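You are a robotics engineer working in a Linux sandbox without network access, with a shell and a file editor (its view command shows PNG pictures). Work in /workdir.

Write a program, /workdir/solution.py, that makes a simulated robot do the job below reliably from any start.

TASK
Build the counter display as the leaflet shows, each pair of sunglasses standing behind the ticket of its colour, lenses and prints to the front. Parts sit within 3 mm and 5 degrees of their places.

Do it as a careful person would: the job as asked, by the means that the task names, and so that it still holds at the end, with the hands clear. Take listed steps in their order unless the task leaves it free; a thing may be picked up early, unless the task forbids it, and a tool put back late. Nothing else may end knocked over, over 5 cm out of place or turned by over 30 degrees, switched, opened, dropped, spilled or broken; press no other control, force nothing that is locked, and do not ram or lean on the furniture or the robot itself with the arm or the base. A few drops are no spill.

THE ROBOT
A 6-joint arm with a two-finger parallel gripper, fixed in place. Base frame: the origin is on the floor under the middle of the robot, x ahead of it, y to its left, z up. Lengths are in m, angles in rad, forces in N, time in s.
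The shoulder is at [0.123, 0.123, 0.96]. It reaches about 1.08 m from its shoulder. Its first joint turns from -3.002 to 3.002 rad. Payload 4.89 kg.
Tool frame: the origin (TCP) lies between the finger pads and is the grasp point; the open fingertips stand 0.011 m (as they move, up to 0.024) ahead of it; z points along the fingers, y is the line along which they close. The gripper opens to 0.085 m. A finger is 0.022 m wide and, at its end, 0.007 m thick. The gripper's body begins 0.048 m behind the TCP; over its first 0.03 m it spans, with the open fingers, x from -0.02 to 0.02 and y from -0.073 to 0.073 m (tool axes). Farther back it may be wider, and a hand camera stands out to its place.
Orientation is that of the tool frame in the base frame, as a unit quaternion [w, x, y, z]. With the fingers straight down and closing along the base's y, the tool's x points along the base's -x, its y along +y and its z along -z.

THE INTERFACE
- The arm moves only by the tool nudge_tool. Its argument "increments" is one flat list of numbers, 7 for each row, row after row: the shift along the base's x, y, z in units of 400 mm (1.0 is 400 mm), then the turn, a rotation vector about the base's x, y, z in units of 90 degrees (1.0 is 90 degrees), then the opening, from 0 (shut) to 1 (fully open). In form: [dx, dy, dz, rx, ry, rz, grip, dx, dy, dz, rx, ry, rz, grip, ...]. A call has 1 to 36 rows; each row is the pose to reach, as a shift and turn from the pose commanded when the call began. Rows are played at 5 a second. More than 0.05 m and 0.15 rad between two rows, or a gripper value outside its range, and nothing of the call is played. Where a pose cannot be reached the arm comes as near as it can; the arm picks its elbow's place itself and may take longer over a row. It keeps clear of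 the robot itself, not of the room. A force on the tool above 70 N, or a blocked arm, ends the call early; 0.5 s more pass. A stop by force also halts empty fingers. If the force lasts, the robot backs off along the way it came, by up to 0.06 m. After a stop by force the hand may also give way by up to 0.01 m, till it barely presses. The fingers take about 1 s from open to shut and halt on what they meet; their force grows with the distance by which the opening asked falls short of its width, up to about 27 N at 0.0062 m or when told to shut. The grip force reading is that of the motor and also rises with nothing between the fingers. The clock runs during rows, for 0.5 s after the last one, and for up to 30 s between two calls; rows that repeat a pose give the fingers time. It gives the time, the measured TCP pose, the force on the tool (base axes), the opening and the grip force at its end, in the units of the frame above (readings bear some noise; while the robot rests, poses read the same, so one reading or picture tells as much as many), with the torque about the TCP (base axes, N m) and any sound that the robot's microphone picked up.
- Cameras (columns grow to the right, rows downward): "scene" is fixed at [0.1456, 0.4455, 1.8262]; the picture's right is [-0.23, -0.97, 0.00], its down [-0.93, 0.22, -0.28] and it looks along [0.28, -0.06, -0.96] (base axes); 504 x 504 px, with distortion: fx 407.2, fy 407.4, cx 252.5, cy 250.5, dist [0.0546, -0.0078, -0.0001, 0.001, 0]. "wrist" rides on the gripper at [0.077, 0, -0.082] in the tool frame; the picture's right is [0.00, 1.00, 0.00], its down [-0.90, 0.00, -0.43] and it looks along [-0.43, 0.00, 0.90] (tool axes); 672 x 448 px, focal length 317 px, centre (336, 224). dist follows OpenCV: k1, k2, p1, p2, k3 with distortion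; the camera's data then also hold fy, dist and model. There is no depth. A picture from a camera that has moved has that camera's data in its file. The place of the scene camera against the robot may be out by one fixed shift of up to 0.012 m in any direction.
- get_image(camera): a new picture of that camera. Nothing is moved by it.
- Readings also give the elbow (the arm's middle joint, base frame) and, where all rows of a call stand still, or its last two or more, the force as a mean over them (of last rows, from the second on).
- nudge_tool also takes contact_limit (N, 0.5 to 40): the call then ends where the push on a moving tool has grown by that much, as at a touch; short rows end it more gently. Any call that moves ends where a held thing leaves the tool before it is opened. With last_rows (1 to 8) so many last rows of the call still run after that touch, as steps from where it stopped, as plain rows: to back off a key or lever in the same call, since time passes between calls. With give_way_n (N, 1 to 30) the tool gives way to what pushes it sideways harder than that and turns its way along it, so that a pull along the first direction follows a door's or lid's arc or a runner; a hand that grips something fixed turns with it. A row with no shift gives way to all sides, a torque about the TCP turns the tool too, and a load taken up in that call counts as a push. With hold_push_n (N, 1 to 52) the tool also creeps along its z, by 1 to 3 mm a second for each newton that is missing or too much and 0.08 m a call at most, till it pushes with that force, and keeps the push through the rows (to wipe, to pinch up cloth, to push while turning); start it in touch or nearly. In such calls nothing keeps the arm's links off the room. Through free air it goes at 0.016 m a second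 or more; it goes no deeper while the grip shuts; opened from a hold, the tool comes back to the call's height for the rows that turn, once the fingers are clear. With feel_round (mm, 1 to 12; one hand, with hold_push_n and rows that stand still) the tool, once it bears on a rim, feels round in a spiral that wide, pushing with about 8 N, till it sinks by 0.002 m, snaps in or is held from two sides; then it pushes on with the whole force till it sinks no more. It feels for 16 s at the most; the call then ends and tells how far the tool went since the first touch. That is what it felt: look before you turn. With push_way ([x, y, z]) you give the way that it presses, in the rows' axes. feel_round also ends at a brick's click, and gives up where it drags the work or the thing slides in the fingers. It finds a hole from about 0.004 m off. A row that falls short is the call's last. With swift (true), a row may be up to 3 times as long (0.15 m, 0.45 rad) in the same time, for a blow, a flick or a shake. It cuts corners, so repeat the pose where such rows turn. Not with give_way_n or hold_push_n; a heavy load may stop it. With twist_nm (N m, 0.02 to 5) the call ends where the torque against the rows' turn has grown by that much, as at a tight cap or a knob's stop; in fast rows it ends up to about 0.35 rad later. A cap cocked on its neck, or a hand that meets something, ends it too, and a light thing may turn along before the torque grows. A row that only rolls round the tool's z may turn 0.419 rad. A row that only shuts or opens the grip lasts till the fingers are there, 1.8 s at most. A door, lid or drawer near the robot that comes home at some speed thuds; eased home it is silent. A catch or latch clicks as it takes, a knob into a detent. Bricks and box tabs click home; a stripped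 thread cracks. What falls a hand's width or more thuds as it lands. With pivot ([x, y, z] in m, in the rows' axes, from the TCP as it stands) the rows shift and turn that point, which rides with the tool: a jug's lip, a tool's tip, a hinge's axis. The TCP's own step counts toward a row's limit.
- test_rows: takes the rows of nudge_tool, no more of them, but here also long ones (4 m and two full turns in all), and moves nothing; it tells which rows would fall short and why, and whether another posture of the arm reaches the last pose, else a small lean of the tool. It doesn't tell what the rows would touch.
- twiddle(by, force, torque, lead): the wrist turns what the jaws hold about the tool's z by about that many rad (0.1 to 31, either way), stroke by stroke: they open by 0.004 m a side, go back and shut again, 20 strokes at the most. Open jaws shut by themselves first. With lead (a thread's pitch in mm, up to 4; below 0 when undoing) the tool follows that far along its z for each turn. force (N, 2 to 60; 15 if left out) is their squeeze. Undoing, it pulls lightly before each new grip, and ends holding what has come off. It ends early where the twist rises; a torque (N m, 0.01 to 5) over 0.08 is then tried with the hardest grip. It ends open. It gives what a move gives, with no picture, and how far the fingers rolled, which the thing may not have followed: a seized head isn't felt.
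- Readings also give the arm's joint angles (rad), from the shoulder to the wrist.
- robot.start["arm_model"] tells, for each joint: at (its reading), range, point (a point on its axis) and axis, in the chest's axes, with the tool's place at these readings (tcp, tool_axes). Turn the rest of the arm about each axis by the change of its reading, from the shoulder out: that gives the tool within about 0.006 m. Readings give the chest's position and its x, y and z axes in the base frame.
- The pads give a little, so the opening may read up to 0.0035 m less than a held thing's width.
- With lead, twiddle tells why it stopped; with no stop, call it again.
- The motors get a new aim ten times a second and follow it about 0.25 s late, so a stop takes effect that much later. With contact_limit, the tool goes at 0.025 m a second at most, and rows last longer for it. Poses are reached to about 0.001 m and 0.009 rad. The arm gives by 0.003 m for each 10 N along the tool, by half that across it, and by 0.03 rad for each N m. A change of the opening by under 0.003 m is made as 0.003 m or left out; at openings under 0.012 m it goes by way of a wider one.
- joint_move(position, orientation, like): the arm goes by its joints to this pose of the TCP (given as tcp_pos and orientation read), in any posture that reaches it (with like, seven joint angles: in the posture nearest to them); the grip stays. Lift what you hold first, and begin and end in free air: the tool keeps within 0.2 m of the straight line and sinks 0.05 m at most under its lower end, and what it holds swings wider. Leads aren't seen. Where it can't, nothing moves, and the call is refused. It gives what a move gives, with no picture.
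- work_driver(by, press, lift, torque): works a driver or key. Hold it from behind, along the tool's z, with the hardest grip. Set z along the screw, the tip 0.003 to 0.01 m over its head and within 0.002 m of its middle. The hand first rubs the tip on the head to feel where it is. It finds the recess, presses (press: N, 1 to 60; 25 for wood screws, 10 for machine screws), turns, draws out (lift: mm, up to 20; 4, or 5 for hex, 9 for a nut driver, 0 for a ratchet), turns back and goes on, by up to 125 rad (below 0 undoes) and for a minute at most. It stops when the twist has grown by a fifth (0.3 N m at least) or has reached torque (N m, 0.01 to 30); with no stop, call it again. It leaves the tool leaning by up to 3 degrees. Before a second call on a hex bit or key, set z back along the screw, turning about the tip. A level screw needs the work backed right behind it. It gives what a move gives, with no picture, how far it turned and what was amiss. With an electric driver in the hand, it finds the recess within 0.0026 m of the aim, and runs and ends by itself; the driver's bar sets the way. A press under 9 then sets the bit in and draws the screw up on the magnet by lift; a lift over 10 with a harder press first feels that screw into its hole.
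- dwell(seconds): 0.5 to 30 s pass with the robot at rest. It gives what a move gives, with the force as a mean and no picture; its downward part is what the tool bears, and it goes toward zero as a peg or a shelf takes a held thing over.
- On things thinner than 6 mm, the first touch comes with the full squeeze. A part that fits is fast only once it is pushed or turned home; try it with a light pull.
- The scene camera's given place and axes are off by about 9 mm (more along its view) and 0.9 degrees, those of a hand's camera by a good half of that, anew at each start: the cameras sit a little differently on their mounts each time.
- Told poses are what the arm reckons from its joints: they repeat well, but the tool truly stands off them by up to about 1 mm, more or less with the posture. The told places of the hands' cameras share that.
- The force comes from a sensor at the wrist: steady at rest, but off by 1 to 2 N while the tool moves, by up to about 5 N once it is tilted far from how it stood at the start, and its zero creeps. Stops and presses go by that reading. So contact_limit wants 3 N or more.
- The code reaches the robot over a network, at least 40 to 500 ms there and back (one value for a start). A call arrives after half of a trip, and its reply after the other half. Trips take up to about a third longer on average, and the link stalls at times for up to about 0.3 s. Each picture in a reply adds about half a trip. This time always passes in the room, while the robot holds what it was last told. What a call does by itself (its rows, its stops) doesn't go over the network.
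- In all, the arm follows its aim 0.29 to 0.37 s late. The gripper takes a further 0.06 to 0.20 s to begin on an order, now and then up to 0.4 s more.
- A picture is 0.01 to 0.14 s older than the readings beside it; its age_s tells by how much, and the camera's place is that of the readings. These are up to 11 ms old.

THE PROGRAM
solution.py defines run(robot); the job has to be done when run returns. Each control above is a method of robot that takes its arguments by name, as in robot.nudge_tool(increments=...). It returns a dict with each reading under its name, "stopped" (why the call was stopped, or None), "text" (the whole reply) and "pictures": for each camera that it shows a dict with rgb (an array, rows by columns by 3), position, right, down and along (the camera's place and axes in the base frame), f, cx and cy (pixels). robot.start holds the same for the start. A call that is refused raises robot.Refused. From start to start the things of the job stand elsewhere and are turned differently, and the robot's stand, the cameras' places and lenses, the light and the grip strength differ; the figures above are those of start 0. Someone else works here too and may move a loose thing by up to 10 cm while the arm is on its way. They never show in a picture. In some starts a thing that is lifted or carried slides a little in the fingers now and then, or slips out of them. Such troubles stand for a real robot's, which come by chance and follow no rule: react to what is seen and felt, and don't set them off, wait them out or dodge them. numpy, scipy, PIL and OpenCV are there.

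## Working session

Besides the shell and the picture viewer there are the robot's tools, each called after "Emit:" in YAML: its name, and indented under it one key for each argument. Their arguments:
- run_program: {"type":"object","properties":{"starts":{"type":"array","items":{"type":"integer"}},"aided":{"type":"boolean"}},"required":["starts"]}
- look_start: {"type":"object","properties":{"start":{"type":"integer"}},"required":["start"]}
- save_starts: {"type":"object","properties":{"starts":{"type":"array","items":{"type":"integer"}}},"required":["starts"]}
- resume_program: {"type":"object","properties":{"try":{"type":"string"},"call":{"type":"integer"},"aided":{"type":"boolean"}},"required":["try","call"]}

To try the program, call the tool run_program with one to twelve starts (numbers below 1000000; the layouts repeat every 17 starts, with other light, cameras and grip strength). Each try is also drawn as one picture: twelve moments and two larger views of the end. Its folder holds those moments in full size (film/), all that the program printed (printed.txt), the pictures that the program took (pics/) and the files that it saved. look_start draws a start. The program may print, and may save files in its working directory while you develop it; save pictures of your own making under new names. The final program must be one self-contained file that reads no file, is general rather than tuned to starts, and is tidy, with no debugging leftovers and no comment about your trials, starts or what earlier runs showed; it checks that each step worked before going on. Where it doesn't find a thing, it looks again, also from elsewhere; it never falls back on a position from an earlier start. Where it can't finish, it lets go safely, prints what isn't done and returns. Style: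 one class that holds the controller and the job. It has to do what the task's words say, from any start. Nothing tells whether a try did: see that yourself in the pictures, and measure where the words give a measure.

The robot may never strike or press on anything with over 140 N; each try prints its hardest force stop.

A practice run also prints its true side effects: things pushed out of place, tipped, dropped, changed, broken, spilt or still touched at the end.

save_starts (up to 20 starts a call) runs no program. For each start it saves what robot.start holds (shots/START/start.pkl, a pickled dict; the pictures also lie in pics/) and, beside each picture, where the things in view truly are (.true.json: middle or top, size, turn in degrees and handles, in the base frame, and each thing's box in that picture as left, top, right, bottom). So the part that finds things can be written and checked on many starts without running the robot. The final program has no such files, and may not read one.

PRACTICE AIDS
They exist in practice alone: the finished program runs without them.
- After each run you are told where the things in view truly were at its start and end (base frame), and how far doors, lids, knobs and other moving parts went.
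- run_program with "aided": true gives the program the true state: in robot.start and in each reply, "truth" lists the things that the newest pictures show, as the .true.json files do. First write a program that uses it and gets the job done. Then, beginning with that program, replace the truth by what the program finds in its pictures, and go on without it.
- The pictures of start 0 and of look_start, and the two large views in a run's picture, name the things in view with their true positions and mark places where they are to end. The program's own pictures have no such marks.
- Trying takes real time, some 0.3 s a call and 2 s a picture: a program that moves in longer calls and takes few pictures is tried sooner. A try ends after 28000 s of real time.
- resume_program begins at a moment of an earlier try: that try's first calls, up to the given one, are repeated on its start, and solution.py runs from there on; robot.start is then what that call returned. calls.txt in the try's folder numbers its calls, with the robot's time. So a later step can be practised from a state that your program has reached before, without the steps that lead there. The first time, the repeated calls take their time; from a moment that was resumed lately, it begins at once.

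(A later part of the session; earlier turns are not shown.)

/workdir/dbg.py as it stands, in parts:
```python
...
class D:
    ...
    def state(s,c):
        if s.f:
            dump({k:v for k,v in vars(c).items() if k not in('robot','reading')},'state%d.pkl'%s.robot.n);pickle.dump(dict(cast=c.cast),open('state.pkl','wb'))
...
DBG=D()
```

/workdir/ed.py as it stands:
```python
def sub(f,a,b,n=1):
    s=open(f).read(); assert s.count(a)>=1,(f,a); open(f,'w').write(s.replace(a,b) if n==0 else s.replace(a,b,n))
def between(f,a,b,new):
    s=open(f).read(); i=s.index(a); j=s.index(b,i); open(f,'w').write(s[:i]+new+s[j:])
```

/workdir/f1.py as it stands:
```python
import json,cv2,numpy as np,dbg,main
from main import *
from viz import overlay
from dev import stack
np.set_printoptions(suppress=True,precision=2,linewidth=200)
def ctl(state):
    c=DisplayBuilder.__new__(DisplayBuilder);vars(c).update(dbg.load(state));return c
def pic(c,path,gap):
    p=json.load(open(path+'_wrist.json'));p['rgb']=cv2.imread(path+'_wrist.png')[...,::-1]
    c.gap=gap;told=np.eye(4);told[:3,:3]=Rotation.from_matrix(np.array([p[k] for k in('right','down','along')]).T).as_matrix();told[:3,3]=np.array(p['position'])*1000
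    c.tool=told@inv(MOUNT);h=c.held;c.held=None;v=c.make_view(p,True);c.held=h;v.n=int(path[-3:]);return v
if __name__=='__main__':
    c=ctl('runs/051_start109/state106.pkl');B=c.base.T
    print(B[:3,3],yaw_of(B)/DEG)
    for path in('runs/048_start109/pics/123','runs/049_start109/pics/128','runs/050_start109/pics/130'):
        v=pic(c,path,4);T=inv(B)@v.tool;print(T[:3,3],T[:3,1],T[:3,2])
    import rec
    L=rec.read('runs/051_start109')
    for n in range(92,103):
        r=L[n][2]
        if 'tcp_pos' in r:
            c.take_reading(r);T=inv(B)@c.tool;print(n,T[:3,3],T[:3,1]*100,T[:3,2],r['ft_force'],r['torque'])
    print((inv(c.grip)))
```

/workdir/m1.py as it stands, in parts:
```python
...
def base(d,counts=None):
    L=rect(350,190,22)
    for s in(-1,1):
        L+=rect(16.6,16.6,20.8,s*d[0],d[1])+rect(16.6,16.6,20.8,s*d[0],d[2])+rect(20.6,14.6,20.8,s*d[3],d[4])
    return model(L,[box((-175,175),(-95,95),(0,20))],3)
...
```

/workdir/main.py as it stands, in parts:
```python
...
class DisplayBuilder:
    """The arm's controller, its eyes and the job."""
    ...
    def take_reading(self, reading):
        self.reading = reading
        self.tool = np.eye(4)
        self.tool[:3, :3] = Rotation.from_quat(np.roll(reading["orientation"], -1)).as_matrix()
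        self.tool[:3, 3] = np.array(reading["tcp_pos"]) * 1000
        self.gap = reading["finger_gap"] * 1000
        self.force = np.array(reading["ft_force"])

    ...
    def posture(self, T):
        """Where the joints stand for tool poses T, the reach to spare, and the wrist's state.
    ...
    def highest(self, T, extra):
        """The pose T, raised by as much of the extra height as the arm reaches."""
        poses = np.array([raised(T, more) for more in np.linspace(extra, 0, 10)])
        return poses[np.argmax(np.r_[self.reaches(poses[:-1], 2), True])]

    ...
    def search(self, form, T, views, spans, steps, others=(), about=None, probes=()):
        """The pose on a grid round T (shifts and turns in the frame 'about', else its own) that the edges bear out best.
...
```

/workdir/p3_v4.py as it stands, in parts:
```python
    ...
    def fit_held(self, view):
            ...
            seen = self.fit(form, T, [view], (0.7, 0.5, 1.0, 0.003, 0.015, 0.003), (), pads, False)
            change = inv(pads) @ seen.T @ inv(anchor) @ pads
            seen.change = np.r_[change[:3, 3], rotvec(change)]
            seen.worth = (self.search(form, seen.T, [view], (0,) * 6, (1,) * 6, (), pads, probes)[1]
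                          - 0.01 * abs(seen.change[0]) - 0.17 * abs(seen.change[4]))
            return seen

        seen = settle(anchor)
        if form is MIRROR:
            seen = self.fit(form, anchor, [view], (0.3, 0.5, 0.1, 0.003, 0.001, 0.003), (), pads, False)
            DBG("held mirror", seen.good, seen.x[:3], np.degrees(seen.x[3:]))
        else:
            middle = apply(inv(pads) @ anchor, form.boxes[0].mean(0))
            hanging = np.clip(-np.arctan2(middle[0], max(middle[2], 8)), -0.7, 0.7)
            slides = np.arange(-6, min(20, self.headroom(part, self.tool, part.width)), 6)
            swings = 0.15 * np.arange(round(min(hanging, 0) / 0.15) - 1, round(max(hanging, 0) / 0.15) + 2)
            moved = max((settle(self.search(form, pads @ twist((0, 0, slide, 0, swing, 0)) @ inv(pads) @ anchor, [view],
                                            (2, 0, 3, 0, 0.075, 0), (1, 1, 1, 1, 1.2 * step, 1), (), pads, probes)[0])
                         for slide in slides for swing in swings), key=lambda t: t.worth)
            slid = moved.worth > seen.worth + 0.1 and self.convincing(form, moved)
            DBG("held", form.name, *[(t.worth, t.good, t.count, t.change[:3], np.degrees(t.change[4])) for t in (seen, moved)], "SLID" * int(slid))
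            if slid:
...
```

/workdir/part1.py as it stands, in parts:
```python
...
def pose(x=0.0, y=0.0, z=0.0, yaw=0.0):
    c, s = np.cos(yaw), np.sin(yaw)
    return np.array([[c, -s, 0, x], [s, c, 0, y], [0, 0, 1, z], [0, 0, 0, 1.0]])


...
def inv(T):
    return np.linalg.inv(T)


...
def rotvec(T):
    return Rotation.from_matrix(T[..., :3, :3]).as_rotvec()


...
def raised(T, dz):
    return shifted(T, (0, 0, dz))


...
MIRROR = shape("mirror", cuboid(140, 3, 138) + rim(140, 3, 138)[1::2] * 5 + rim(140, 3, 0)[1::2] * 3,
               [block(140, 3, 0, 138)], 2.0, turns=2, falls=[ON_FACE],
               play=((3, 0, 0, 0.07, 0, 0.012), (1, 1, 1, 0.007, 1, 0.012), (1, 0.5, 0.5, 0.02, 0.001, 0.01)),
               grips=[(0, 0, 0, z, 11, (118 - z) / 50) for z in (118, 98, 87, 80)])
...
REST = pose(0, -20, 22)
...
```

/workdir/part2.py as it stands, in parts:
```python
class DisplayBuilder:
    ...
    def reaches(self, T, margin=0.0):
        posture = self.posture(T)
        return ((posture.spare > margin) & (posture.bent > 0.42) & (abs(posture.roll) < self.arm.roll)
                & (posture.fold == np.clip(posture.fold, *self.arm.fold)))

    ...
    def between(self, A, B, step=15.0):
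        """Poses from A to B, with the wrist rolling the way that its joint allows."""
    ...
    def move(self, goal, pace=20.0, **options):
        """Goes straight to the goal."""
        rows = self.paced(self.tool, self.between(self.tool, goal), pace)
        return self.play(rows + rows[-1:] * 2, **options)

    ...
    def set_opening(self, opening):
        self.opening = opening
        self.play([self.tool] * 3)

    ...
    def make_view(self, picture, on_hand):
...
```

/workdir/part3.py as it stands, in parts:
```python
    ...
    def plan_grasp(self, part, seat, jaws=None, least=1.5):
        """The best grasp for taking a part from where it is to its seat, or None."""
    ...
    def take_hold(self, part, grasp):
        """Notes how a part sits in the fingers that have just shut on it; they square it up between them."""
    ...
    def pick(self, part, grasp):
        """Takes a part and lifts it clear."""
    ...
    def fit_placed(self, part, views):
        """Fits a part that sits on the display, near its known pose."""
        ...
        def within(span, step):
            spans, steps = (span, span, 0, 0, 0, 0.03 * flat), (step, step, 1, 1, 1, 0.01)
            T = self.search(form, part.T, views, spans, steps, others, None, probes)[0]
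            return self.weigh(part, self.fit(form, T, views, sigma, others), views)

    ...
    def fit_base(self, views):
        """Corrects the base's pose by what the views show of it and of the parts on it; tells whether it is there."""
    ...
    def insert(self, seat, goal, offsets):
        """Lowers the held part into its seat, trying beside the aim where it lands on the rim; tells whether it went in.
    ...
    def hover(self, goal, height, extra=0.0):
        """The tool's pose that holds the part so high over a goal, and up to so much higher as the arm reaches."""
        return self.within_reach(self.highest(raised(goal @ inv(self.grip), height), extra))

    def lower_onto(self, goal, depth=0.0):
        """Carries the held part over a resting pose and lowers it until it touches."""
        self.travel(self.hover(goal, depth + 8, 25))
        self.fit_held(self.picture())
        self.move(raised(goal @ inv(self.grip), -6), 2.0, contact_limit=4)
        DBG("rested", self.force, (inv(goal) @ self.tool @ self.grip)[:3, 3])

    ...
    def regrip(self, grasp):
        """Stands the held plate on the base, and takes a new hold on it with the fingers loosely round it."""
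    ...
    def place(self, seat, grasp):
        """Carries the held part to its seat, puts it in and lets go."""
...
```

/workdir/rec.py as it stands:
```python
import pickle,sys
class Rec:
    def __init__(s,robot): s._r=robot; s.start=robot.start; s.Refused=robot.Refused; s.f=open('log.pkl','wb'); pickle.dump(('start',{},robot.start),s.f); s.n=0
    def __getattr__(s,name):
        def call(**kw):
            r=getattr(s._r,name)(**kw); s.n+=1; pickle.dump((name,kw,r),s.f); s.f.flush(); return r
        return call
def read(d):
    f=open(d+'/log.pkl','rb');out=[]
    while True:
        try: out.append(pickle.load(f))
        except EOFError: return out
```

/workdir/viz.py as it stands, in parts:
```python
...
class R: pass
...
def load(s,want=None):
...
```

```bash
cd /workdir && for i in 1 2 3; do cp part$i.py p${i}_v12.py; done; sed -n 446,516p part3.py; sed -n 545,550p part3.py; sed -n 575,592p part3.py; sed -n 636,725p part3.py; sed -n 1030,1048p part3.py; sed -n 210,216p part1.py
```

```text
    def fit_close(self, part, views):
        """Corrects a part's pose by a picture from just above it. A ticket is taken as upright in its rack's slot."""
        form, others = part.form, self.around(part)
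        if part.on and part.on.form is TICKET_RACK:
            seen = self.fit(TICKET_RACK, self.on_table(part.on.T), views, (1.5, 1.5, 0, 0, 0, 0.01), self.around(part.on))
            self.shift(part.on, seen.T)
            found = self.convincing(TICKET_RACK, seen) and self.fit_seated(part, views).cover > 0.2
            seen.T = seen.T @ part.slot
        else:
            about = middle(form, part.T)
            length = 2 * extent(form, inv(about) @ part.T)[1, 0]
            step = min(2 / length, 0.1)
            sigma = (1.2, 1.2, 0.3, 0.004, 0.004, 0.02) if part.on else (2, 2, 0.3, 0, 0, 4 / length)
            starts = [part.T]
            if form is not MIRROR:
                spans, steps = (3, 3, 0, 0, 0, 2 * step), (0.6, 0.6, 1, 1, 1, step)
                starts.append(self.search(form, part.T, views, spans, steps, others, about)[0])
            seen = max((self.weigh(part, self.fit(form, T, views, sigma, others, about), views) for T in starts),
                       key=lambda fit: fit.worth)
            found = self.convincing(form, seen) and (seen.good > 0.6 or part.on or not stands(part.T))
        DBG("pregrasp", seen.good, seen.count, (inv(part.T) @ seen.T)[:3, 3], np.degrees(rotvec(inv(part.T) @ seen.T)))
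        if not found:
            part.astray |= form is GLASSES
            raise Setback(f"the {form.name} is no longer where it was")
        part.T = seen.T

    def close_on(self, part, grasp):
        """Comes down round a part and shuts the fingers on it."""
        form = part.form
        DBG("grasp", grasp.cost, grasp.G[:3, 3], np.degrees(np.arccos(-grasp.G[2, 2])), grasp.opening)
        above = self.headroom(part, part.T @ grasp.G, grasp.opening) + 22
        self.travel(retreat(part.T @ grasp.G, above), grasp.opening)
        self.fit_close(part, [self.picture()])
        T = part.T @ grasp.G
        self.move(self.within_reach(retreat(T, above - 14)), 8.0)
        if self.move(T, 4.0, contact_limit=8) or apart(self.tool, T) < 2:
            self.set_opening(0)
            DBG("gripped", self.gap, grasp.width, self.force, (inv(T) @ self.tool)[:3, 3])
            if max(grasp.width - 5, 0.6 * grasp.width - 1) < self.gap < grasp.width + 3:
                self.take_hold(part, grasp)
                return
            self.set_opening(grasp.opening)
        part.failed.append(grasp.G)
        self.move(self.within_reach(retreat(T, above)), 8.0)
        raise Setback(f"the fingers did not get hold of the {form.name}")

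    def take_hold(self, part, grasp):
        """Notes how a part sits in the fingers that have just shut on it; they square it up between them."""
        miss = inv(self.tool) @ part.T @ grasp.G
        self.grip = twist(np.r_[miss[:3, 3], rotvec(miss)] * (1, 0, 1, 0, 1, 0)) @ inv(grasp.G)
        self.held, part.width = part, grasp.width
        view, others = self.picture(), self.around(part)
        if part.form is TICKET:
            part.T = self.search(TICKET, part.T, [view, self.in_colour(view, part.colour)], (2.1, 0.6, 0, 0, 0, 0),
                                 (0.3, 0.3, 1, 1, 1, 1), others, self.pads(), [(2, 0, 0, 0, 0, 0)])[0]
        seen = self.fit(part.form, part.T, [view], (0.6, 0.5, 0.05, 0.003, 0.002, 0.003), others, self.pads())
        DBG("anchor", seen.good, seen.count, (inv(self.tool @ self.grip) @ seen.T)[:3, 3], np.degrees(seen.x[4]))
        if self.convincing(part.form, seen):
            self.grip = inv(self.tool) @ seen.T
        part.anchor = self.grip

    def pick(self, part, grasp):
        """Takes a part and lifts it clear."""
        self.close_on(part, grasp)
        self.move(shifted(self.tool, (part.T[:3, 2] if part.on else np.eye(3)[2]) * grasp.lift), 6.0)
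        slide = self.fit_held(self.picture())
        if slide > 3 and not part.on and self.headroom(part, self.tool, part.width) < 7:
            raise Setback(f"the {part.form.name} has slid to the fingertips")
        if slide > 3 or part.form is MIRROR:
            self.move(self.highest(self.tool, 20), 6.0)


        def settle(T, loose):
            sigma = np.add((0.1, 0.5, 0.1, 0.003, 0.001, 0.003), 0.2 * across)
            if form is not MIRROR:
                sigma += 0.6 * abs(way) + 0.002 * swing + loose * (0.4 * across + 0.012 * swing)
            seen = self.fit(form, T, [view], sigma, (), pads, False)
            self.grip = inv(self.tool) @ seen.T
        part.T = self.tool @ self.grip
        return np.linalg.norm(apply(part.T, form.P) - apply(before, form.P), axis=1).max()

    def fit_placed(self, part, views):
        """Fits a part that sits on the display, near its known pose."""
        form, others = part.form, self.around(part)
        flat = form in (CRADLE, HEADER, GLASSES)
        sigma = (0.7, 0.7, 0.3, 0.008, 0.002 if flat else 0.008, 0.015)
        probes = [(2, 0, 0, 0, 0, 0), (0, 2, 0, 0, 0, 0)]

        def within(span, step):
            spans, steps = (span, span, 0, 0, 0, 0.03 * flat), (step, step, 1, 1, 1, 0.01)
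            T = self.search(form, part.T, views, spans, steps, others, None, probes)[0]
            return self.weigh(part, self.fit(form, T, views, sigma, others), views)

        near = within(1.5, 0.5)
        far = within(6, 1) if flat else near

    def insert(self, seat, goal, offsets):
        """Lowers the held part into its seat, trying beside the aim where it lands on the rim; tells whether it went in.

        A push would tip a cradle: sunglasses are only set down, and a ticket is left at its slot's mouth to sink in.
        The mirror shows little of where it is along its width, so it is tried farther to the sides.
        """
        form, depth, home = seat.form, seat.depth, goal @ inv(self.grip)
        floor, limit, done = {GLASSES: (2, 3, 3.3), MIRROR: (-6, 3, 30)}.get(form, (-6, 8, 0.35 * depth + 0.5))
        for offset in [(0, 0)] if form is GLASSES else np.multiply(offsets, (1.5 if form is MIRROR else 1, 1)):
            aim = shifted(home, goal[:3, :2] @ offset)
            if not self.align(raised(aim, depth + 3), contact_limit=4):
                return False
            if form is TICKET:
                self.play([raised(aim, depth - 0.7)] * 3, contact_limit=3)
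                DBG("insert", offset, self.tool[2, 3] - home[2, 3], self.force, (inv(goal) @ self.tool @ self.grip)[:3, 3])
                return True
            heights = np.r_[np.arange(depth + 2, max(depth - 12, 8), -1.0), np.arange(depth - 12, 8, -4),
                            np.arange(floor, min(8, depth + 2), 1.0)[::-1], floor]
            self.play([raised(aim, h) for h in heights], contact_limit=limit)
            for _ in range(2):
                left = self.tool[2, 3] - home[2, 3]
                if form is GLASSES or not 2 < left < depth - 1:
                    break
                DBG("push on", left, (inv(goal) @ self.tool @ self.grip)[:2, 3])
                self.move(raised(self.tool, floor - left), 3.0 if form is MIRROR else 1.0, contact_limit=limit + 3)
            DBG("insert", offset, self.tool[2, 3] - home[2, 3], self.force, (inv(goal) @ self.tool @ self.grip)[:3, 3])
            if self.tool[2, 3] - home[2, 3] < done:
                return True
            self.move(raised(self.tool, max(depth + 4 - self.tool[2, 3] + home[2, 3], 3)), 4.0)
            if self.fit_held(self.picture(), True) > 1.5:
                break
        return False

    def hover(self, goal, height, extra=0.0):
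        """The tool's pose that holds the part so high over a goal, and up to so much higher as the arm reaches."""
        return self.within_reach(self.highest(raised(goal @ inv(self.grip), height), extra))

    def lower_onto(self, goal, depth=0.0):
        """Carries the held part over a resting pose and lowers it until it touches."""
        self.travel(self.hover(goal, depth + 8, 25))
        self.fit_held(self.picture())
        self.move(raised(goal @ inv(self.grip), -6), 2.0, contact_limit=4)
        DBG("rested", self.force, (inv(goal) @ self.tool @ self.grip)[:3, 3])

    def let_go(self, part, T):
        """Opens the fingers round a part that rests at T, and lifts them clear."""
        part.T, self.held = T, None
        if part.form is TICKET:
            self.set_opening(part.width + 3.5)
        self.set_opening(max(part.width + 7, 13))
        if abs(self.tool[2, 1]) > 0.3:
            self.move(retreat(self.tool, 45), 4.0)
        self.move(self.within_reach(raised(self.tool, self.headroom(part, self.tool, self.opening) + 18)), 8.0)

    def regrip(self, grasp):
        """Stands the held plate on the base, and takes a new hold on it with the fingers loosely round it."""
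        part, rest = self.held, self.base.T @ REST @ grasp.rest
        self.lower_onto(rest)
        self.held = None
        self.set_opening(part.width + 7)
        self.move(rest @ grasp.G, 4.0, contact_limit=8)
        self.set_opening(0)
        part.T = rest
        self.take_hold(part, grasp)
        self.move(raised(self.tool, 25), 6.0)
        self.fit_held(self.picture())

    def place(self, seat, grasp):
        """Carries the held part to its seat, puts it in and lets go."""
        part = self.held
        for offsets in AIMS:
            beside = self.base.T @ pose(0, -seat.aside) @ seat.at @ grasp.turn
            self.travel(self.hover(beside, seat.depth + 8, 20))
            self.fit_held(self.picture())
            jolted = not self.move(self.hover(beside, seat.depth + 8), 5.0, contact_limit=4)
            view = self.picture()
            if self.fit_held(view, jolted) > 3 or jolted:
                self.move(self.hover(beside, seat.depth + 8), 5.0, contact_limit=4)
                view = self.picture()
            goal = self.measure_seat(seat, view)
            if goal is None:
                self.sight(self.base)
                continue
            goal = goal @ grasp.turn
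            if self.move(self.hover(goal, seat.depth + 8), 5.0, contact_limit=4) and self.insert(seat, goal, offsets):
                break
            self.move(self.within_reach(raised(self.tool, 12)), 4.0)
            self.fit_held(self.picture(), True)
        else:

    def fill_seats(self, last_step):
        """Fills the empty seats up to that step in their order, each once its carriers are in place; tries anew after a setback."""
        while True:
            waiting = [seat for seat in self.seats if seat.step <= last_step and not seat.part and seat.tries < 8
                       and all(below.part for below in seat.on)]
            if not waiting:
                return
            seat = waiting[0]
            seat.tries += 1
            try:
                self.fill(seat)
                seat.trouble = None
            except Setback as setback:
                DBG("SETBACK", setback)
                seat.trouble = str(setback)
                if self.held:
                    self.put_away()

               tone="wood", bar=(196, 28, 12), level=30, falls=[ON_FACE, ON_FACE @ ON_FACE, ON_SIDE], lettering=(75, 8, 28),
               grips=[(0, 0, 0, z, past, cost) for z, past, cost in ((20, 11, 0), (26, 11, 0.6), (30, 6, 4))])
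MIRROR = shape("mirror", cuboid(140, 3, 138) + rim(140, 3, 138)[1::2] * 5 + rim(140, 3, 0)[1::2] * 3,
               [block(140, 3, 0, 138)], 2.0, turns=2, falls=[ON_FACE],
               play=((3, 0, 0, 0.07, 0, 0.012), (1, 1, 1, 0.007, 1, 0.012), (1, 0.5, 0.5, 0.02, 0.001, 0.01)),
               grips=[(0, 0, 0, z, 11, (118 - z) / 50) for z in (118, 98, 87, 80)])
TICKET = shape("ticket", cuboid(36, 3, 24) + (rim(36, 3, 24)[1::2] + rim(36, 3, 0)[1::2]) * 2,
```

```bash
cd /workdir && cat > f8.py <<'EOF'
import rec,re,pickle
from main import *
from viz import R
for r in pickle.load(open('mset.pkl','rb'))[3:]:
    m=re.search(r'#(\d+) base',r['seg'])
    if not m: continue
    L=rec.read(r['d']);q=R();q.start=L[0][2];c=DisplayBuilder(q);n=int(m.group(1))
    c.take_reading(L[n+1][2]);T=c.tool
    print(r['d'][14:],'%.0f %.0f'%(c.posture(T).spare,c.highest(T,45)[2,3]-T[2,3]),'draw' if ' draw ' in open(r['d']+'/dbg.txt').read().split('=====')[0] else '',end='; ')
EOF
python3 f8.py
```

```text
72 9 15 draw; 73 36 45 ; 74 53 45 ; 75 47 45 ; 76 24 45 ; 77 21 45 ; 78 20 40 ; 79 107 45 ; 80 31 45 ; 81 58 45 ; 82 63 45 ; 83 83 45 ; 85 21 45 ; 86 2 0 draw; 87 3 0 draw; 88 8 15 ; 89 8 10 draw; 90 36 45 ; 91 49 45 ; 92 46 45 ; 93 23 45 ; 94 20 40 ; 95 18 35 ; 96 106 45 ; 97 33 45 ; 98 61 45 ; 100 85 45 ; 101 28 45 ; 102 18 35 ; 103 3 0 draw; 104 4 5 draw; 105 5 5 ; 106 6 10 draw; 107 34 45 ; 108 50 45 ; 99 64 45 ; 109 51 45 ; 
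```

```bash
cd /workdir && cat > e12.py <<'EOF'
from ed import sub,between
f='part3.py'
sub('part1.py','play=((3, 0, 0, 0.07, 0, 0.012), (1, 1, 1, 0.007, 1, 0.012), (1, 0.5, 0.5, 0.02, 0.001, 0.01)),','play=((0, 0, 0, 0.07, 0, 0.012), (1, 1, 1, 0.007, 1, 0.012), (0, 0.5, 0, 0.02, 0, 0.01)),')
sub(f,'''            if form is not MIRROR:
                spans, steps = (3, 3, 0, 0, 0, 2 * step), (0.6, 0.6, 1, 1, 1, step)
                starts.append(self.search(form, part.T, views, spans, steps, others, about)[0])
''','''            if form is MIRROR:
                sigma = np.multiply(sigma, form.shows)
            else:
                spans, steps = (3, 3, 0, 0, 0, 2 * step), (0.6, 0.6, 1, 1, 1, step)
                starts.append(self.search(form, part.T, views, spans, steps, others, about)[0])
''')
EOF
sed -n 366,396p part2.py; sed -n 965,1002p part3.py; sed -n 590,597p part3.py;  sed -n 725,772p part3.py
```

```text
            rows = []
            for view, form, place, others in sightings:
                edges = self.visible(view, form, self.camera(view) @ place(x), others)
                if len(edges.P):
                    offset, strength = edge_offsets(view, edges.uv, edges.normal, reach)
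                    nudged = np.array([place(x + e) for e in np.diag(sigma * 1e-3)])
                    moved = pixels(view, edges.P @ nudged[:, :3, :3].transpose(0, 2, 1) + nudged[:, None, :3, 3]) - edges.uv
                    rows.append(np.c_[-offset, ramp(strength, 0.02, 0.1), (moved * edges.normal).sum(2).T / 1e-3])
            if not rows:
                return Record(x=x, good=0.0, count=0)
            rows = np.vstack(rows)
            r, trust, J, u = rows[:, 0], rows[:, 1], rows[:, 2:], np.zeros(len(x))
            for _ in range(4):
                w = trust / (1 + ((r + J @ u) / (0.3 * reach)) ** 2) ** 2
                H = (J.T * w) @ J + np.eye(len(x))
                u = -np.linalg.solve(H, J.T @ (w * r) + x / sigma)
            x, r = x + u * sigma, r + J @ u
        return Record(x=x, good=np.mean((abs(r) < 0.47 * reach) & (trust > 0.2)), count=len(r))

    def fit(self, form, T, views, sigma, others=(), about=None, log=True):
        """The pose near T, within the spreads sigma in the frame 'about' or its own, that fits the views' edges."""
        about = T if about is None else about
        rest = inv(about) @ T
        scale = np.clip(0.8 * views[-1].f / apart(self.camera(views[-1]), T @ pose(z=form.size[2])), 1, 1.6)
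        result = self.adjust([(view, form, lambda x, M=inv(self.camera(view)) @ about: M @ twist(x) @ rest, others)
                              for view in views], sigma, np.array([3, 2, 2, 1.5]) * scale)
        result.T = about @ twist(result.x) @ rest
        log and DBG.fit(self, form, result, views, others)
        return result

    def fit_free(self, thing, T, views, scales=(1, 1)):
    def fill(self, seat):
        """Brings a part of the right kind to a seat."""
        part = self.choose_part(seat)
        DBG("=====", seat.form.name, seat.colour, seat.at[:3, 3])
        DBG.state(self)
        if not part.astray and part.on is not self.base:
            self.sight(part)
        if part.astray:
            self.recover(part, seat)
        if part.on is self.base:
            if self.in_place(seat, part) and self.check(seat, part):
                return
            if part.astray:
                raise Setback(f"the {part.form.name} was not made out in its seat")
        if part.form.lettering and part.on is not self.base:
            self.read_front(part)
        if not stands(part.T):
            return self.stand_up(part)
        if part.on and part.on.form is TICKET_RACK:
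            part.T = part.on.T @ part.slot
        grasp = self.plan_grasp(part, seat)
        if grasp is None and part.form is CRADLE:
            self.free_cradle(part, seat)
            grasp = self.plan_grasp(part, seat)
        if grasp is None and part.form is not MIRROR:
            grasp = self.plan_grasp(part, seat, least=-5)
        part.origin = part.T
        if grasp is None and part.form is MIRROR:
            first = self.plan_grasp(part, Record(at=REST, on=[], depth=0))
            if first:
                self.pick(part, first)
                part.T = self.base.T @ REST @ first.turn
                grasp = self.plan_grasp(part, seat, first.G[:3, 1])
                grasp.rest = first.turn
                self.regrip(grasp)
        elif grasp:
            self.pick(part, grasp)
        if grasp is None:

        near = within(1.5, 0.5)
        far = within(6, 1) if flat else near
        return far if far.worth > near.worth + 0.05 and far.good > near.good else near

    def fit_base(self, views):
        """Corrects the base's pose by what the views show of it and of the parts on it; tells whether it is there."""
        def support(fit):
        else:
            part.failed.append(grasp.G)
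            raise Setback(f"the {seat.form.name} did not go into its seat")
        part.on, part.slot, part.sunk, part.astray = self.base, seat.at, seat.depth, False
        self.let_go(part, goal @ inv(grasp.turn))

    def proper(self, seat):
        """The pose that a seat has on its cradle, or else on the base."""
        for below in seat.on:
            if below.form is CRADLE and below.part:
                return below.part.T @ inv(below.at) @ seat.at
        return self.base.T @ seat.at

    def in_place(self, seat, part):
        """Whether a part lies within the tolerance of its seat; sunglasses, which have play, are first held to a closer one."""
        ideal = self.proper(seat)
        miss = middle(seat.form, part.T)[:3, 3] - middle(seat.form, ideal)[:3, 3]
        limit = 2.4 if seat.form is GLASSES and len(part.failed) < 2 else 3.2
        return np.linalg.norm(miss[:2]) < limit and abs(miss[2]) < 3 and angle(ideal, part.T) < 5 * DEG

    def sits_right(self, seat, part, views):
        """Measures a part in its seat; tells whether it is in place, or at least not seen to be out of it."""
        seen = free = self.fit_placed(part, views)
        if seen.count < (200 if part.form is MIRROR else 100):
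            return True
        if part.colour or seen.good < 0.55 and part.form is not MIRROR:
            free = max((self.fit_free(part, raised(seen.T, h), views) for h in (0, min(seat.depth, 10) / 2)),
                       key=lambda fit: fit.worth)
        show = lambda s, ideal=self.proper(seat): (s.good, s.worth, (inv(middle(part.form, ideal)) @ middle(part.form, s.T))[:3, 3], np.degrees(rotvec(inv(ideal) @ s.T)))
        DBG("placed", part.form.name, seen.count, show(seen), show(free))
        if free.worth + 0.25 * free.good > seen.worth + 0.25 * seen.good + 0.06:
            seen = free
        part.astray = not self.convincing(part.form, seen)
        if not part.astray:
            part.T = seen.T
        return not part.astray and self.in_place(seat, part)

    def check(self, seat, part):
        """Looks at a part in its seat from two sides, and marks the seat as filled if it is in place."""
        views = [self.picture(), self.look(middle(part.form, part.T)[:3, 3], 170 + part.form.size[2] / 2, self.heading, 38 * DEG)]
        self.fit_base(views)
        for below in seat.on:
            if below.form is CRADLE:
                self.sits_right(below, below.part, views)
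        if self.sits_right(seat, part, views):
            seat.part, part.astray = part, False
        return seat.part is part
```

```bash
cd /workdir && cat > e12.py <<'EOF'
from ed import sub,between
f='part3.py'
sub('part1.py','play=((3, 0, 0, 0.07, 0, 0.012), (1, 1, 1, 0.007, 1, 0.012), (1, 0.5, 0.5, 0.02, 0.001, 0.01)),','play=((0, 0, 0, 0.07, 0, 0.012), (1, 1, 1, 0.007, 1, 0.012), (0, 0.5, 0.5, 0.02, 0.001, 0.01)),')
sub('part2.py','''        """The pose near T, within the spreads sigma in the frame 'about' or its own, that fits the views' edges."""
        about = T if about is None else about
''','''        """The pose near T, within the spreads sigma in the frame 'about' or its own, that fits the views' edges.

        The mirror's ends are too faint to tell its place along its width; its stand and its grooves tell that.
        """
        about = T if about is None else about
        sigma = np.multiply(sigma, (form is not MIRROR, 1, 1, 1, 1, 1))
''')
sub(f,'''        """Fits a part that sits on the display, near its known pose."""
''','''        """Fits a part that sits on the display, near its known pose or, if that fits clearly better, farther off."""
''')
sub(f,'''        def within(span, step):
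            spans, steps = (span, span, 0, 0, 0, 0.03 * flat), (step, step, 1, 1, 1, 0.01)
            T = self.search(form, part.T, views, spans, steps, others, None, probes)[0]
''','''        def within(x, y, yaw, step):
            T = self.search(form, part.T, views, (x, y, 0, 0, 0, yaw), (step, step, 1, 1, 1, 0.01), others, None, probes)[0]
''')
sub(f,'''        near = within(1.5, 0.5)
        far = within(6, 1) if flat else near
''','''        near = within(1.5, 1.5, 0.03 * flat, 0.5)
        far = within(6, 6, 0.03, 1) if flat else within(0, 10, 0.13, 1) if form is MIRROR else near
''')
between(f,'    def regrip(self, grasp):','    def place(self, seat, grasp):','''    def square_up(self, grasp, rest, anew=False):
        """Stands the held mirror on the base, to feel whether it has slid in the fingers.

        If it has, or if another grasp is due, they take a new hold while they stay loosely round it.
        """
        def early():
            return (self.tool @ self.grip)[2, 3] - rest[2, 3] > 2.5

        part = self.held
        for _ in range(3):
            self.lower_onto(rest)
            if early():
                self.move(raised(rest @ inv(self.grip), -6), 2.0, contact_limit=4)
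            DBG("NOTE square", (self.tool @ self.grip)[2, 3] - rest[2, 3], anew)
            if not (anew or early()):
                break
            self.held, anew = None, False
            self.set_opening(part.width + 7)
            self.move(rest @ grasp.G, 4.0, contact_limit=8)
            self.set_opening(0)
            part.T = rest
            self.take_hold(part, grasp)
        self.move(raised(self.tool, 45), 6.0)

''')
sub(f,'''                part.T = self.base.T @ REST @ first.turn
                grasp = self.plan_grasp(part, seat, first.G[:3, 1])
                grasp.rest = first.turn
                self.regrip(grasp)
        elif grasp:
            self.pick(part, grasp)
''','''                part.T = rest = self.base.T @ REST @ first.turn
                grasp = self.plan_grasp(part, seat, first.G[:3, 1])
                if grasp:
                    self.square_up(grasp, rest, True)
        elif grasp:
            self.pick(part, grasp)
            rest = self.base.T @ REST @ grasp.turn
            if part.form is MIRROR and self.reaches(raised(rest @ grasp.G, 45)):
                self.square_up(grasp, rest)
''')
sub(f,'''        """Carries the held part to its seat, puts it in and lets go."""
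        part = self.held
''','''        """Carries the held part to its seat, puts it in and lets go.

        The mirror, whose sliding does not show, passes over the uprights as high as it can.
        """
        part = self.held
''')
sub(f,'''            if self.move(self.hover(goal, seat.depth + 8), 5.0, contact_limit=4) and self.insert(seat, goal, offsets):
''','''            way = [self.hover(T, seat.depth + 8, 25) for T in (beside, goal) if part.form is MIRROR]
            way.append(self.hover(goal, seat.depth + 8))
            if all(self.move(T, 5.0, contact_limit=4) for T in way) and self.insert(seat, goal, offsets):
''')
sub(f,'''                seat.trouble = None
            except Setback as setback:''','''                seat.trouble = None if seat.part else f"the {seat.form.name} has fallen over"
            except Setback as setback:''')
EOF
cat ed.py; python3 e12.py && sh mk.sh && sed -n '/def square_up/,/def place/p' part3.py | tail -8; cat > f9.py <<'EOF'
from f1 import *
import glob,rec,re,pickle,time
from viz import load
def show(c,part,views):
    seat=c.seats[2];part.T=c.base.T@seat.at;t=time.time()
    s=c.fit_placed(part,views);E=inv(c.base.T@seat.at)@s.T
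    return '%.2f %.2f %d %s %s'%(s.good,s.worth,s.count,E[:2,3].round(1),np.degrees(rotvec(E)).round(1))
c=ctl('runs/051_start109/state106.pkl');part=c.seats[2].part
for ns in((133,135),(139,141,143),(155,157,159)):
    views=[pic(c,'runs/048_start109/pics/%d'%n,13 if n==133 else 85) for n in ns];c.fit_base(views)
    print(ns,show(c,part,views))
for d in sorted(glob.glob('runs/04[47]_*'))+sorted(glob.glob('runs/03[689]_*')):
    txt=open(d+'/dbg.txt').read();ms=[int(n) for n in re.findall(r'#(\d+) placed mirror',txt)]
    if not ms: continue
    L=rec.read(d);out=d[14:]
    for m in ms[:2]:
        st=min((int(f.split('state')[1][:-4]) for f in glob.glob(d+'/state[0-9]*.pkl') if int(f.split('state')[1][:-4])>=m),default=None)
        if st is None: continue
        c=ctl(d+'/state%d.pkl'%st);views=[]
        if not c.seats[2].part: continue
        for n in range(m-6,m+1):
            if L[n][0]=='get_image':
                if n>=m-(2 if m==ms[0] else 4): views.append(c.make_view(L[n][2]['pictures']['wrist'],True))
            elif 'tcp_pos' in L[n][2]: c.take_reading(L[n][2])
        out+=' | '+show(c,c.seats[2].part,views)
    print(out,flush=True)
EOF
python3 f9.py
```

```text
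def sub(f,a,b,n=1):
    s=open(f).read(); assert s.count(a)>=1,(f,a); open(f,'w').write(s.replace(a,b) if n==0 else s.replace(a,b,n))
def between(f,a,b,new):
    s=open(f).read(); i=s.index(a); j=s.index(b,i); open(f,'w').write(s[:i]+new+s[j:])
            self.set_opening(part.width + 7)
            self.move(rest @ grasp.G, 4.0, contact_limit=8)
            self.set_opening(0)
            part.T = rest
            self.take_hold(part, grasp)
        self.move(raised(self.tool, 45), 6.0)

    def place(self, seat, grasp):
(133, 135) 0.56 0.56 438 [-0.2 -0.2] [0.6 0.  6.6]
(139, 141, 143) 0.35 0.38 638 [-1.5 -0.1] [ 0.1 -0.2 -0.1]
(155, 157, 159) 0.40 0.49 174 [-0.   7.1] [-0.  -0.6  8.6]
89 | 0.84 0.59 482 [-1.5  0.2] [-0.2 -0.3 -0.1]
90 | 0.85 0.68 498 [1.5 1.1] [ 0.2 -0.1 -0.3]
91 | 0.76 0.60 485 [-1.5  0.2] [ 0.1  0.1 -0.1]
92 | 0.88 0.59 368 [0.  0.3] [ 0.2 -0.   0.1]
93 | 0.72 0.70 313 [1.5 1.4] [ 0.3 -0.1  0.2]
94 | 0.91 0.63 423 [1.  0.5] [ 0.  -0.1  0. ]
95 | 0.89 0.63 422 [1.5 1.5] [-0.2 -0.   0.3]
96 | 0.69 0.67 406 [ 0.5 -0.8] [-0.4 -0.1  0.3] | 0.97 0.48 244 [1.  0.9] [0.  0.1 0. ]
97 | 0.87 0.68 356 [-1.  2.] [ 0.2 -0.3 -0.1]
98 | 0.86 0.61 381 [-1.   0.5] [0.2 0.2 0.1]
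100 | 0.81 0.66 359 [-0.5  1.2] [ 0.4 -0.4 -0.3]
101 | 0.85 0.65 395 [-1.   0.5] [0.1 0.1 0. ]
102 | 0.81 0.65 441 [-0.   0.7] [ 0.5 -0.1  0. ]
103 | 0.75 0.65 487 [ 1.  -0.8] [-0.1 -0.1  0. ]
104 | 0.90 0.72 502 [0.  1.5] [0.3 0.2 0.4]
105 | 0.90 0.67 552 [-0.5  0.7] [0.2 0.3 0.1]
106 | 0.78 0.67 489 [-0.5  1.3] [ 0.1 -0.1  0.1]
107 | 0.86 0.64 474 [-1.   0.5] [0.1 0.  0.4]
108 | 0.70 0.66 363 [-0.5  0.1] [-0.   0.2  0.1]
99 | 0.93 0.62 389 [-1.   2.1] [ 0.4 -0.2  0.1]
72 | 0.86 0.68 337 [-1.   1.8] [0.  0.  0.3]
73 | 0.83 0.61 491 [1.5 1.1] [ 0.1  0.2 -0.1]
74 | 0.69 0.63 471 [ 0.5 -0.7] [-0.3 -0.  -0. ]
75 | 0.85 0.62 380 [-1.5  2.2] [0.8 0.2 0.2]
76 | 0.89 0.70 429 [ 0.5 -0.6] [-0.2  0.   0. ]
77 | 0.83 0.65 498 [1.5 1.2] [ 0.3 -0.1 -0. ]
78 | 0.87 0.63 354 [0.  0.3] [ 0.1 -0.3 -0.7]
79 | 0.75 0.56 390 [-0.5 -0.9] [-0.1 -0.   0.6]
80 | 0.73 0.69 483 [1.  0.5] [-0.3  0.2 -0.1]
81 | 0.87 0.64 499 [0.  0.3] [ 0.1  0.4 -0.1]
82 | 0.81 0.59 481 [-1.   0.5] [0. 0. 0.]
83 | 0.72 0.63 511 [0.5 3.3] [0.7 0.1 0.1]
85 | 0.92 0.72 369 [-0.   0.7] [ 0.3 -0.1  0.1]
86 | 0.70 0.61 380 [0.5 0.6] [ 0.3 -0.1  0.4]
87 | 0.86 0.70 494 [-0.5  0.4] [ 0.2  0.3 -0.2]
88 | 0.77 0.63 489 [-1.5  0.2] [ 0.1 -0.6 -0. ]
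```

```bash
cd /workdir && ls && cat wrapper.py && wc -l part*.py main.py && ls runs 2>/dev/null | tail -5
```

```text
K1.npy
__pycache__
an.py
b1.py
base1.npy
ch.py
core.py
dbg.py
dev.py
e.py
e1.py
e10.py
e11.py
e12.py
e2.py
e3.py
e4.py
e5.py
e6.py
e7.py
e8.py
e9.py
ed.py
exp1.py
explore.py
eye1.npy
f1.py
f2.py
f3.py
f4.py
f5.py
f6.py
f7.py
f8.py
f9.py
fin.py
final.py
g1.py
g2.py
g3.py
g4.py
g5.py
g6.py
g_S.pkl
g_items.pkl
g_p.npy
g_p2.npy
ge.py
gr.py
gs.py
gy.py
h1.py
h2.py
h3.py
h4.py
h5.py
he1.npy
hg.pkl
hg.py
hg2.py
hg3.py
hset.pkl
hset.py
k1.py
k2.py
lg.sh
lint.py
m1.py
m2.py
m3.py
m4.py
m5.py
m6.py
m7.py
main.py
main_v1.py
mk.sh
mont.py
ms.py
mset.pkl
o0.txt
o1.txt
off.py
p1.py
p1_v10.py
p1_v11.py
p1_v12.py
p1_v2.py
p1_v3.py
p1_v4.py
p1_v5.py
p1_v6.py
p1_v7.py
p1_v8.py
p1_v9.py
p2.py
p2_v10.py
p2_v11.py
p2_v12.py
p2_v2.py
p2_v3.py
p2_v4.py
p2_v5.py
p2_v6.py
p2_v7.py
p2_v8.py
p2_v9.py
p3_v10.py
p3_v11.py
p3_v12.py
p3_v2.py
p3_v3.py
p3_v4.py
p3_v5.py
p3_v6.py
p3_v7.py
p3_v8.py
p3_v9.py
part1.py
part2.py
part3.py
pics
poses1.pkl
probe.py
q1.py
r1.py
r2.py
r2a.txt
r2b.txt
rec.py
resume_staged.txt
rp.py
runs
rw.py
safe_035.py
safe_048.py
shots
show.py
sl.py
sm.py
sm.sh
solution.py
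st
stage.py
start0
sx.sh
t1.py
t10.py
t11.py
t12.py
t13.py
t14.py
t15.py
t16.py
t17.py
t18.py
t19.py
t2.py
t20.py
t21.py
t22.py
t23.py
t24.py
t3.py
t4.py
t5.py
t6.py
t7.py
t8.py
t9.py
te.py
tl.py
tr.py
truth.py
ts.py
u1.py
u2.py
v
viz.py
wrapper.py
y1.py
y2.py
z1.py
z2.py
zh.py
zm.py
import sys,os; sys.path.insert(0,'/workdir')
import main,dbg,stage
from main import *
from rec import Rec
def run(robot):
    robot=Rec(robot); dbg.DBG.start(robot)
    job=eval(open('/workdir/resume.txt').read()) if os.path.exists('/workdir/resume.txt') else {}
    if isinstance(job,list):
        here=np.array(robot.start['tcp_pos'])*1000
        job=min(job,key=lambda j:np.linalg.norm(dbg.load('/workdir/runs/'+j['state']+'.pkl')['tool'][:3,3]-here))
    if 'state' in job:
        c=main.DisplayBuilder.__new__(main.DisplayBuilder)
        vars(c).update(dbg.load('/workdir/runs/'+job['state']+'.pkl'));c.robot=robot
        for t in c.things: vars(t).setdefault('origin',t.T)
        vars(c.arm).setdefault('rest',[0.9,-0.095,0.0,2.03,1.93,1.571,0.9]);vars(c.arm).setdefault('fold',np.array([-2.62,3.094]))
        for s in c.seats: vars(s).update(tries=0,trouble=None if s.part else 'not reached')
        if not hasattr(c.bench,'edge'):
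            top=raised(c.bench.T,c.table-c.bench.T[2,3]);c.bench.T=top;c.bench.edge=top@pose(0,c.bench.low[1]-20+job['edge'][0],0,job['edge'][1]*DEG);c.fixtures[0]=solids(c.bench.edge,EDGE.boxes)
        if len(c.fixtures)==2:
            (A,a),leaf=c.fixtures;c.fixtures=[(A[:1],a[:1]),(A[1:],a[1:]),leaf]
        c.take_reading(robot.dwell(seconds=0.5))
    else: c=main.DisplayBuilder(robot)
    if 'drop' in job: stage.install(c,robot,job['drop'],job.get('seed',0)+int(abs(c.arm.root[2]*1000+c.tool[0,3]*100))%1000)
    if 'do' in job: exec(job['do'])
    if 'seats' in job:
        if not c.seats: c.take_stock();DBG.state(c)
        for i in job['seats']:
            seat=c.seats[i]
            for _ in range(8):
                if seat.part: break
                try: c.fill(seat)
                except Setback as s:
                    DBG('SETBACK',s)
                    if c.held: c.put_away()
        DBG.state(c)
    else: c.build()
   422 part1.py
   524 part2.py
  1092 part3.py
  2038 main.py
  4076 total
048_start117
048_start118
049_start109
050_start109
051_start109
```

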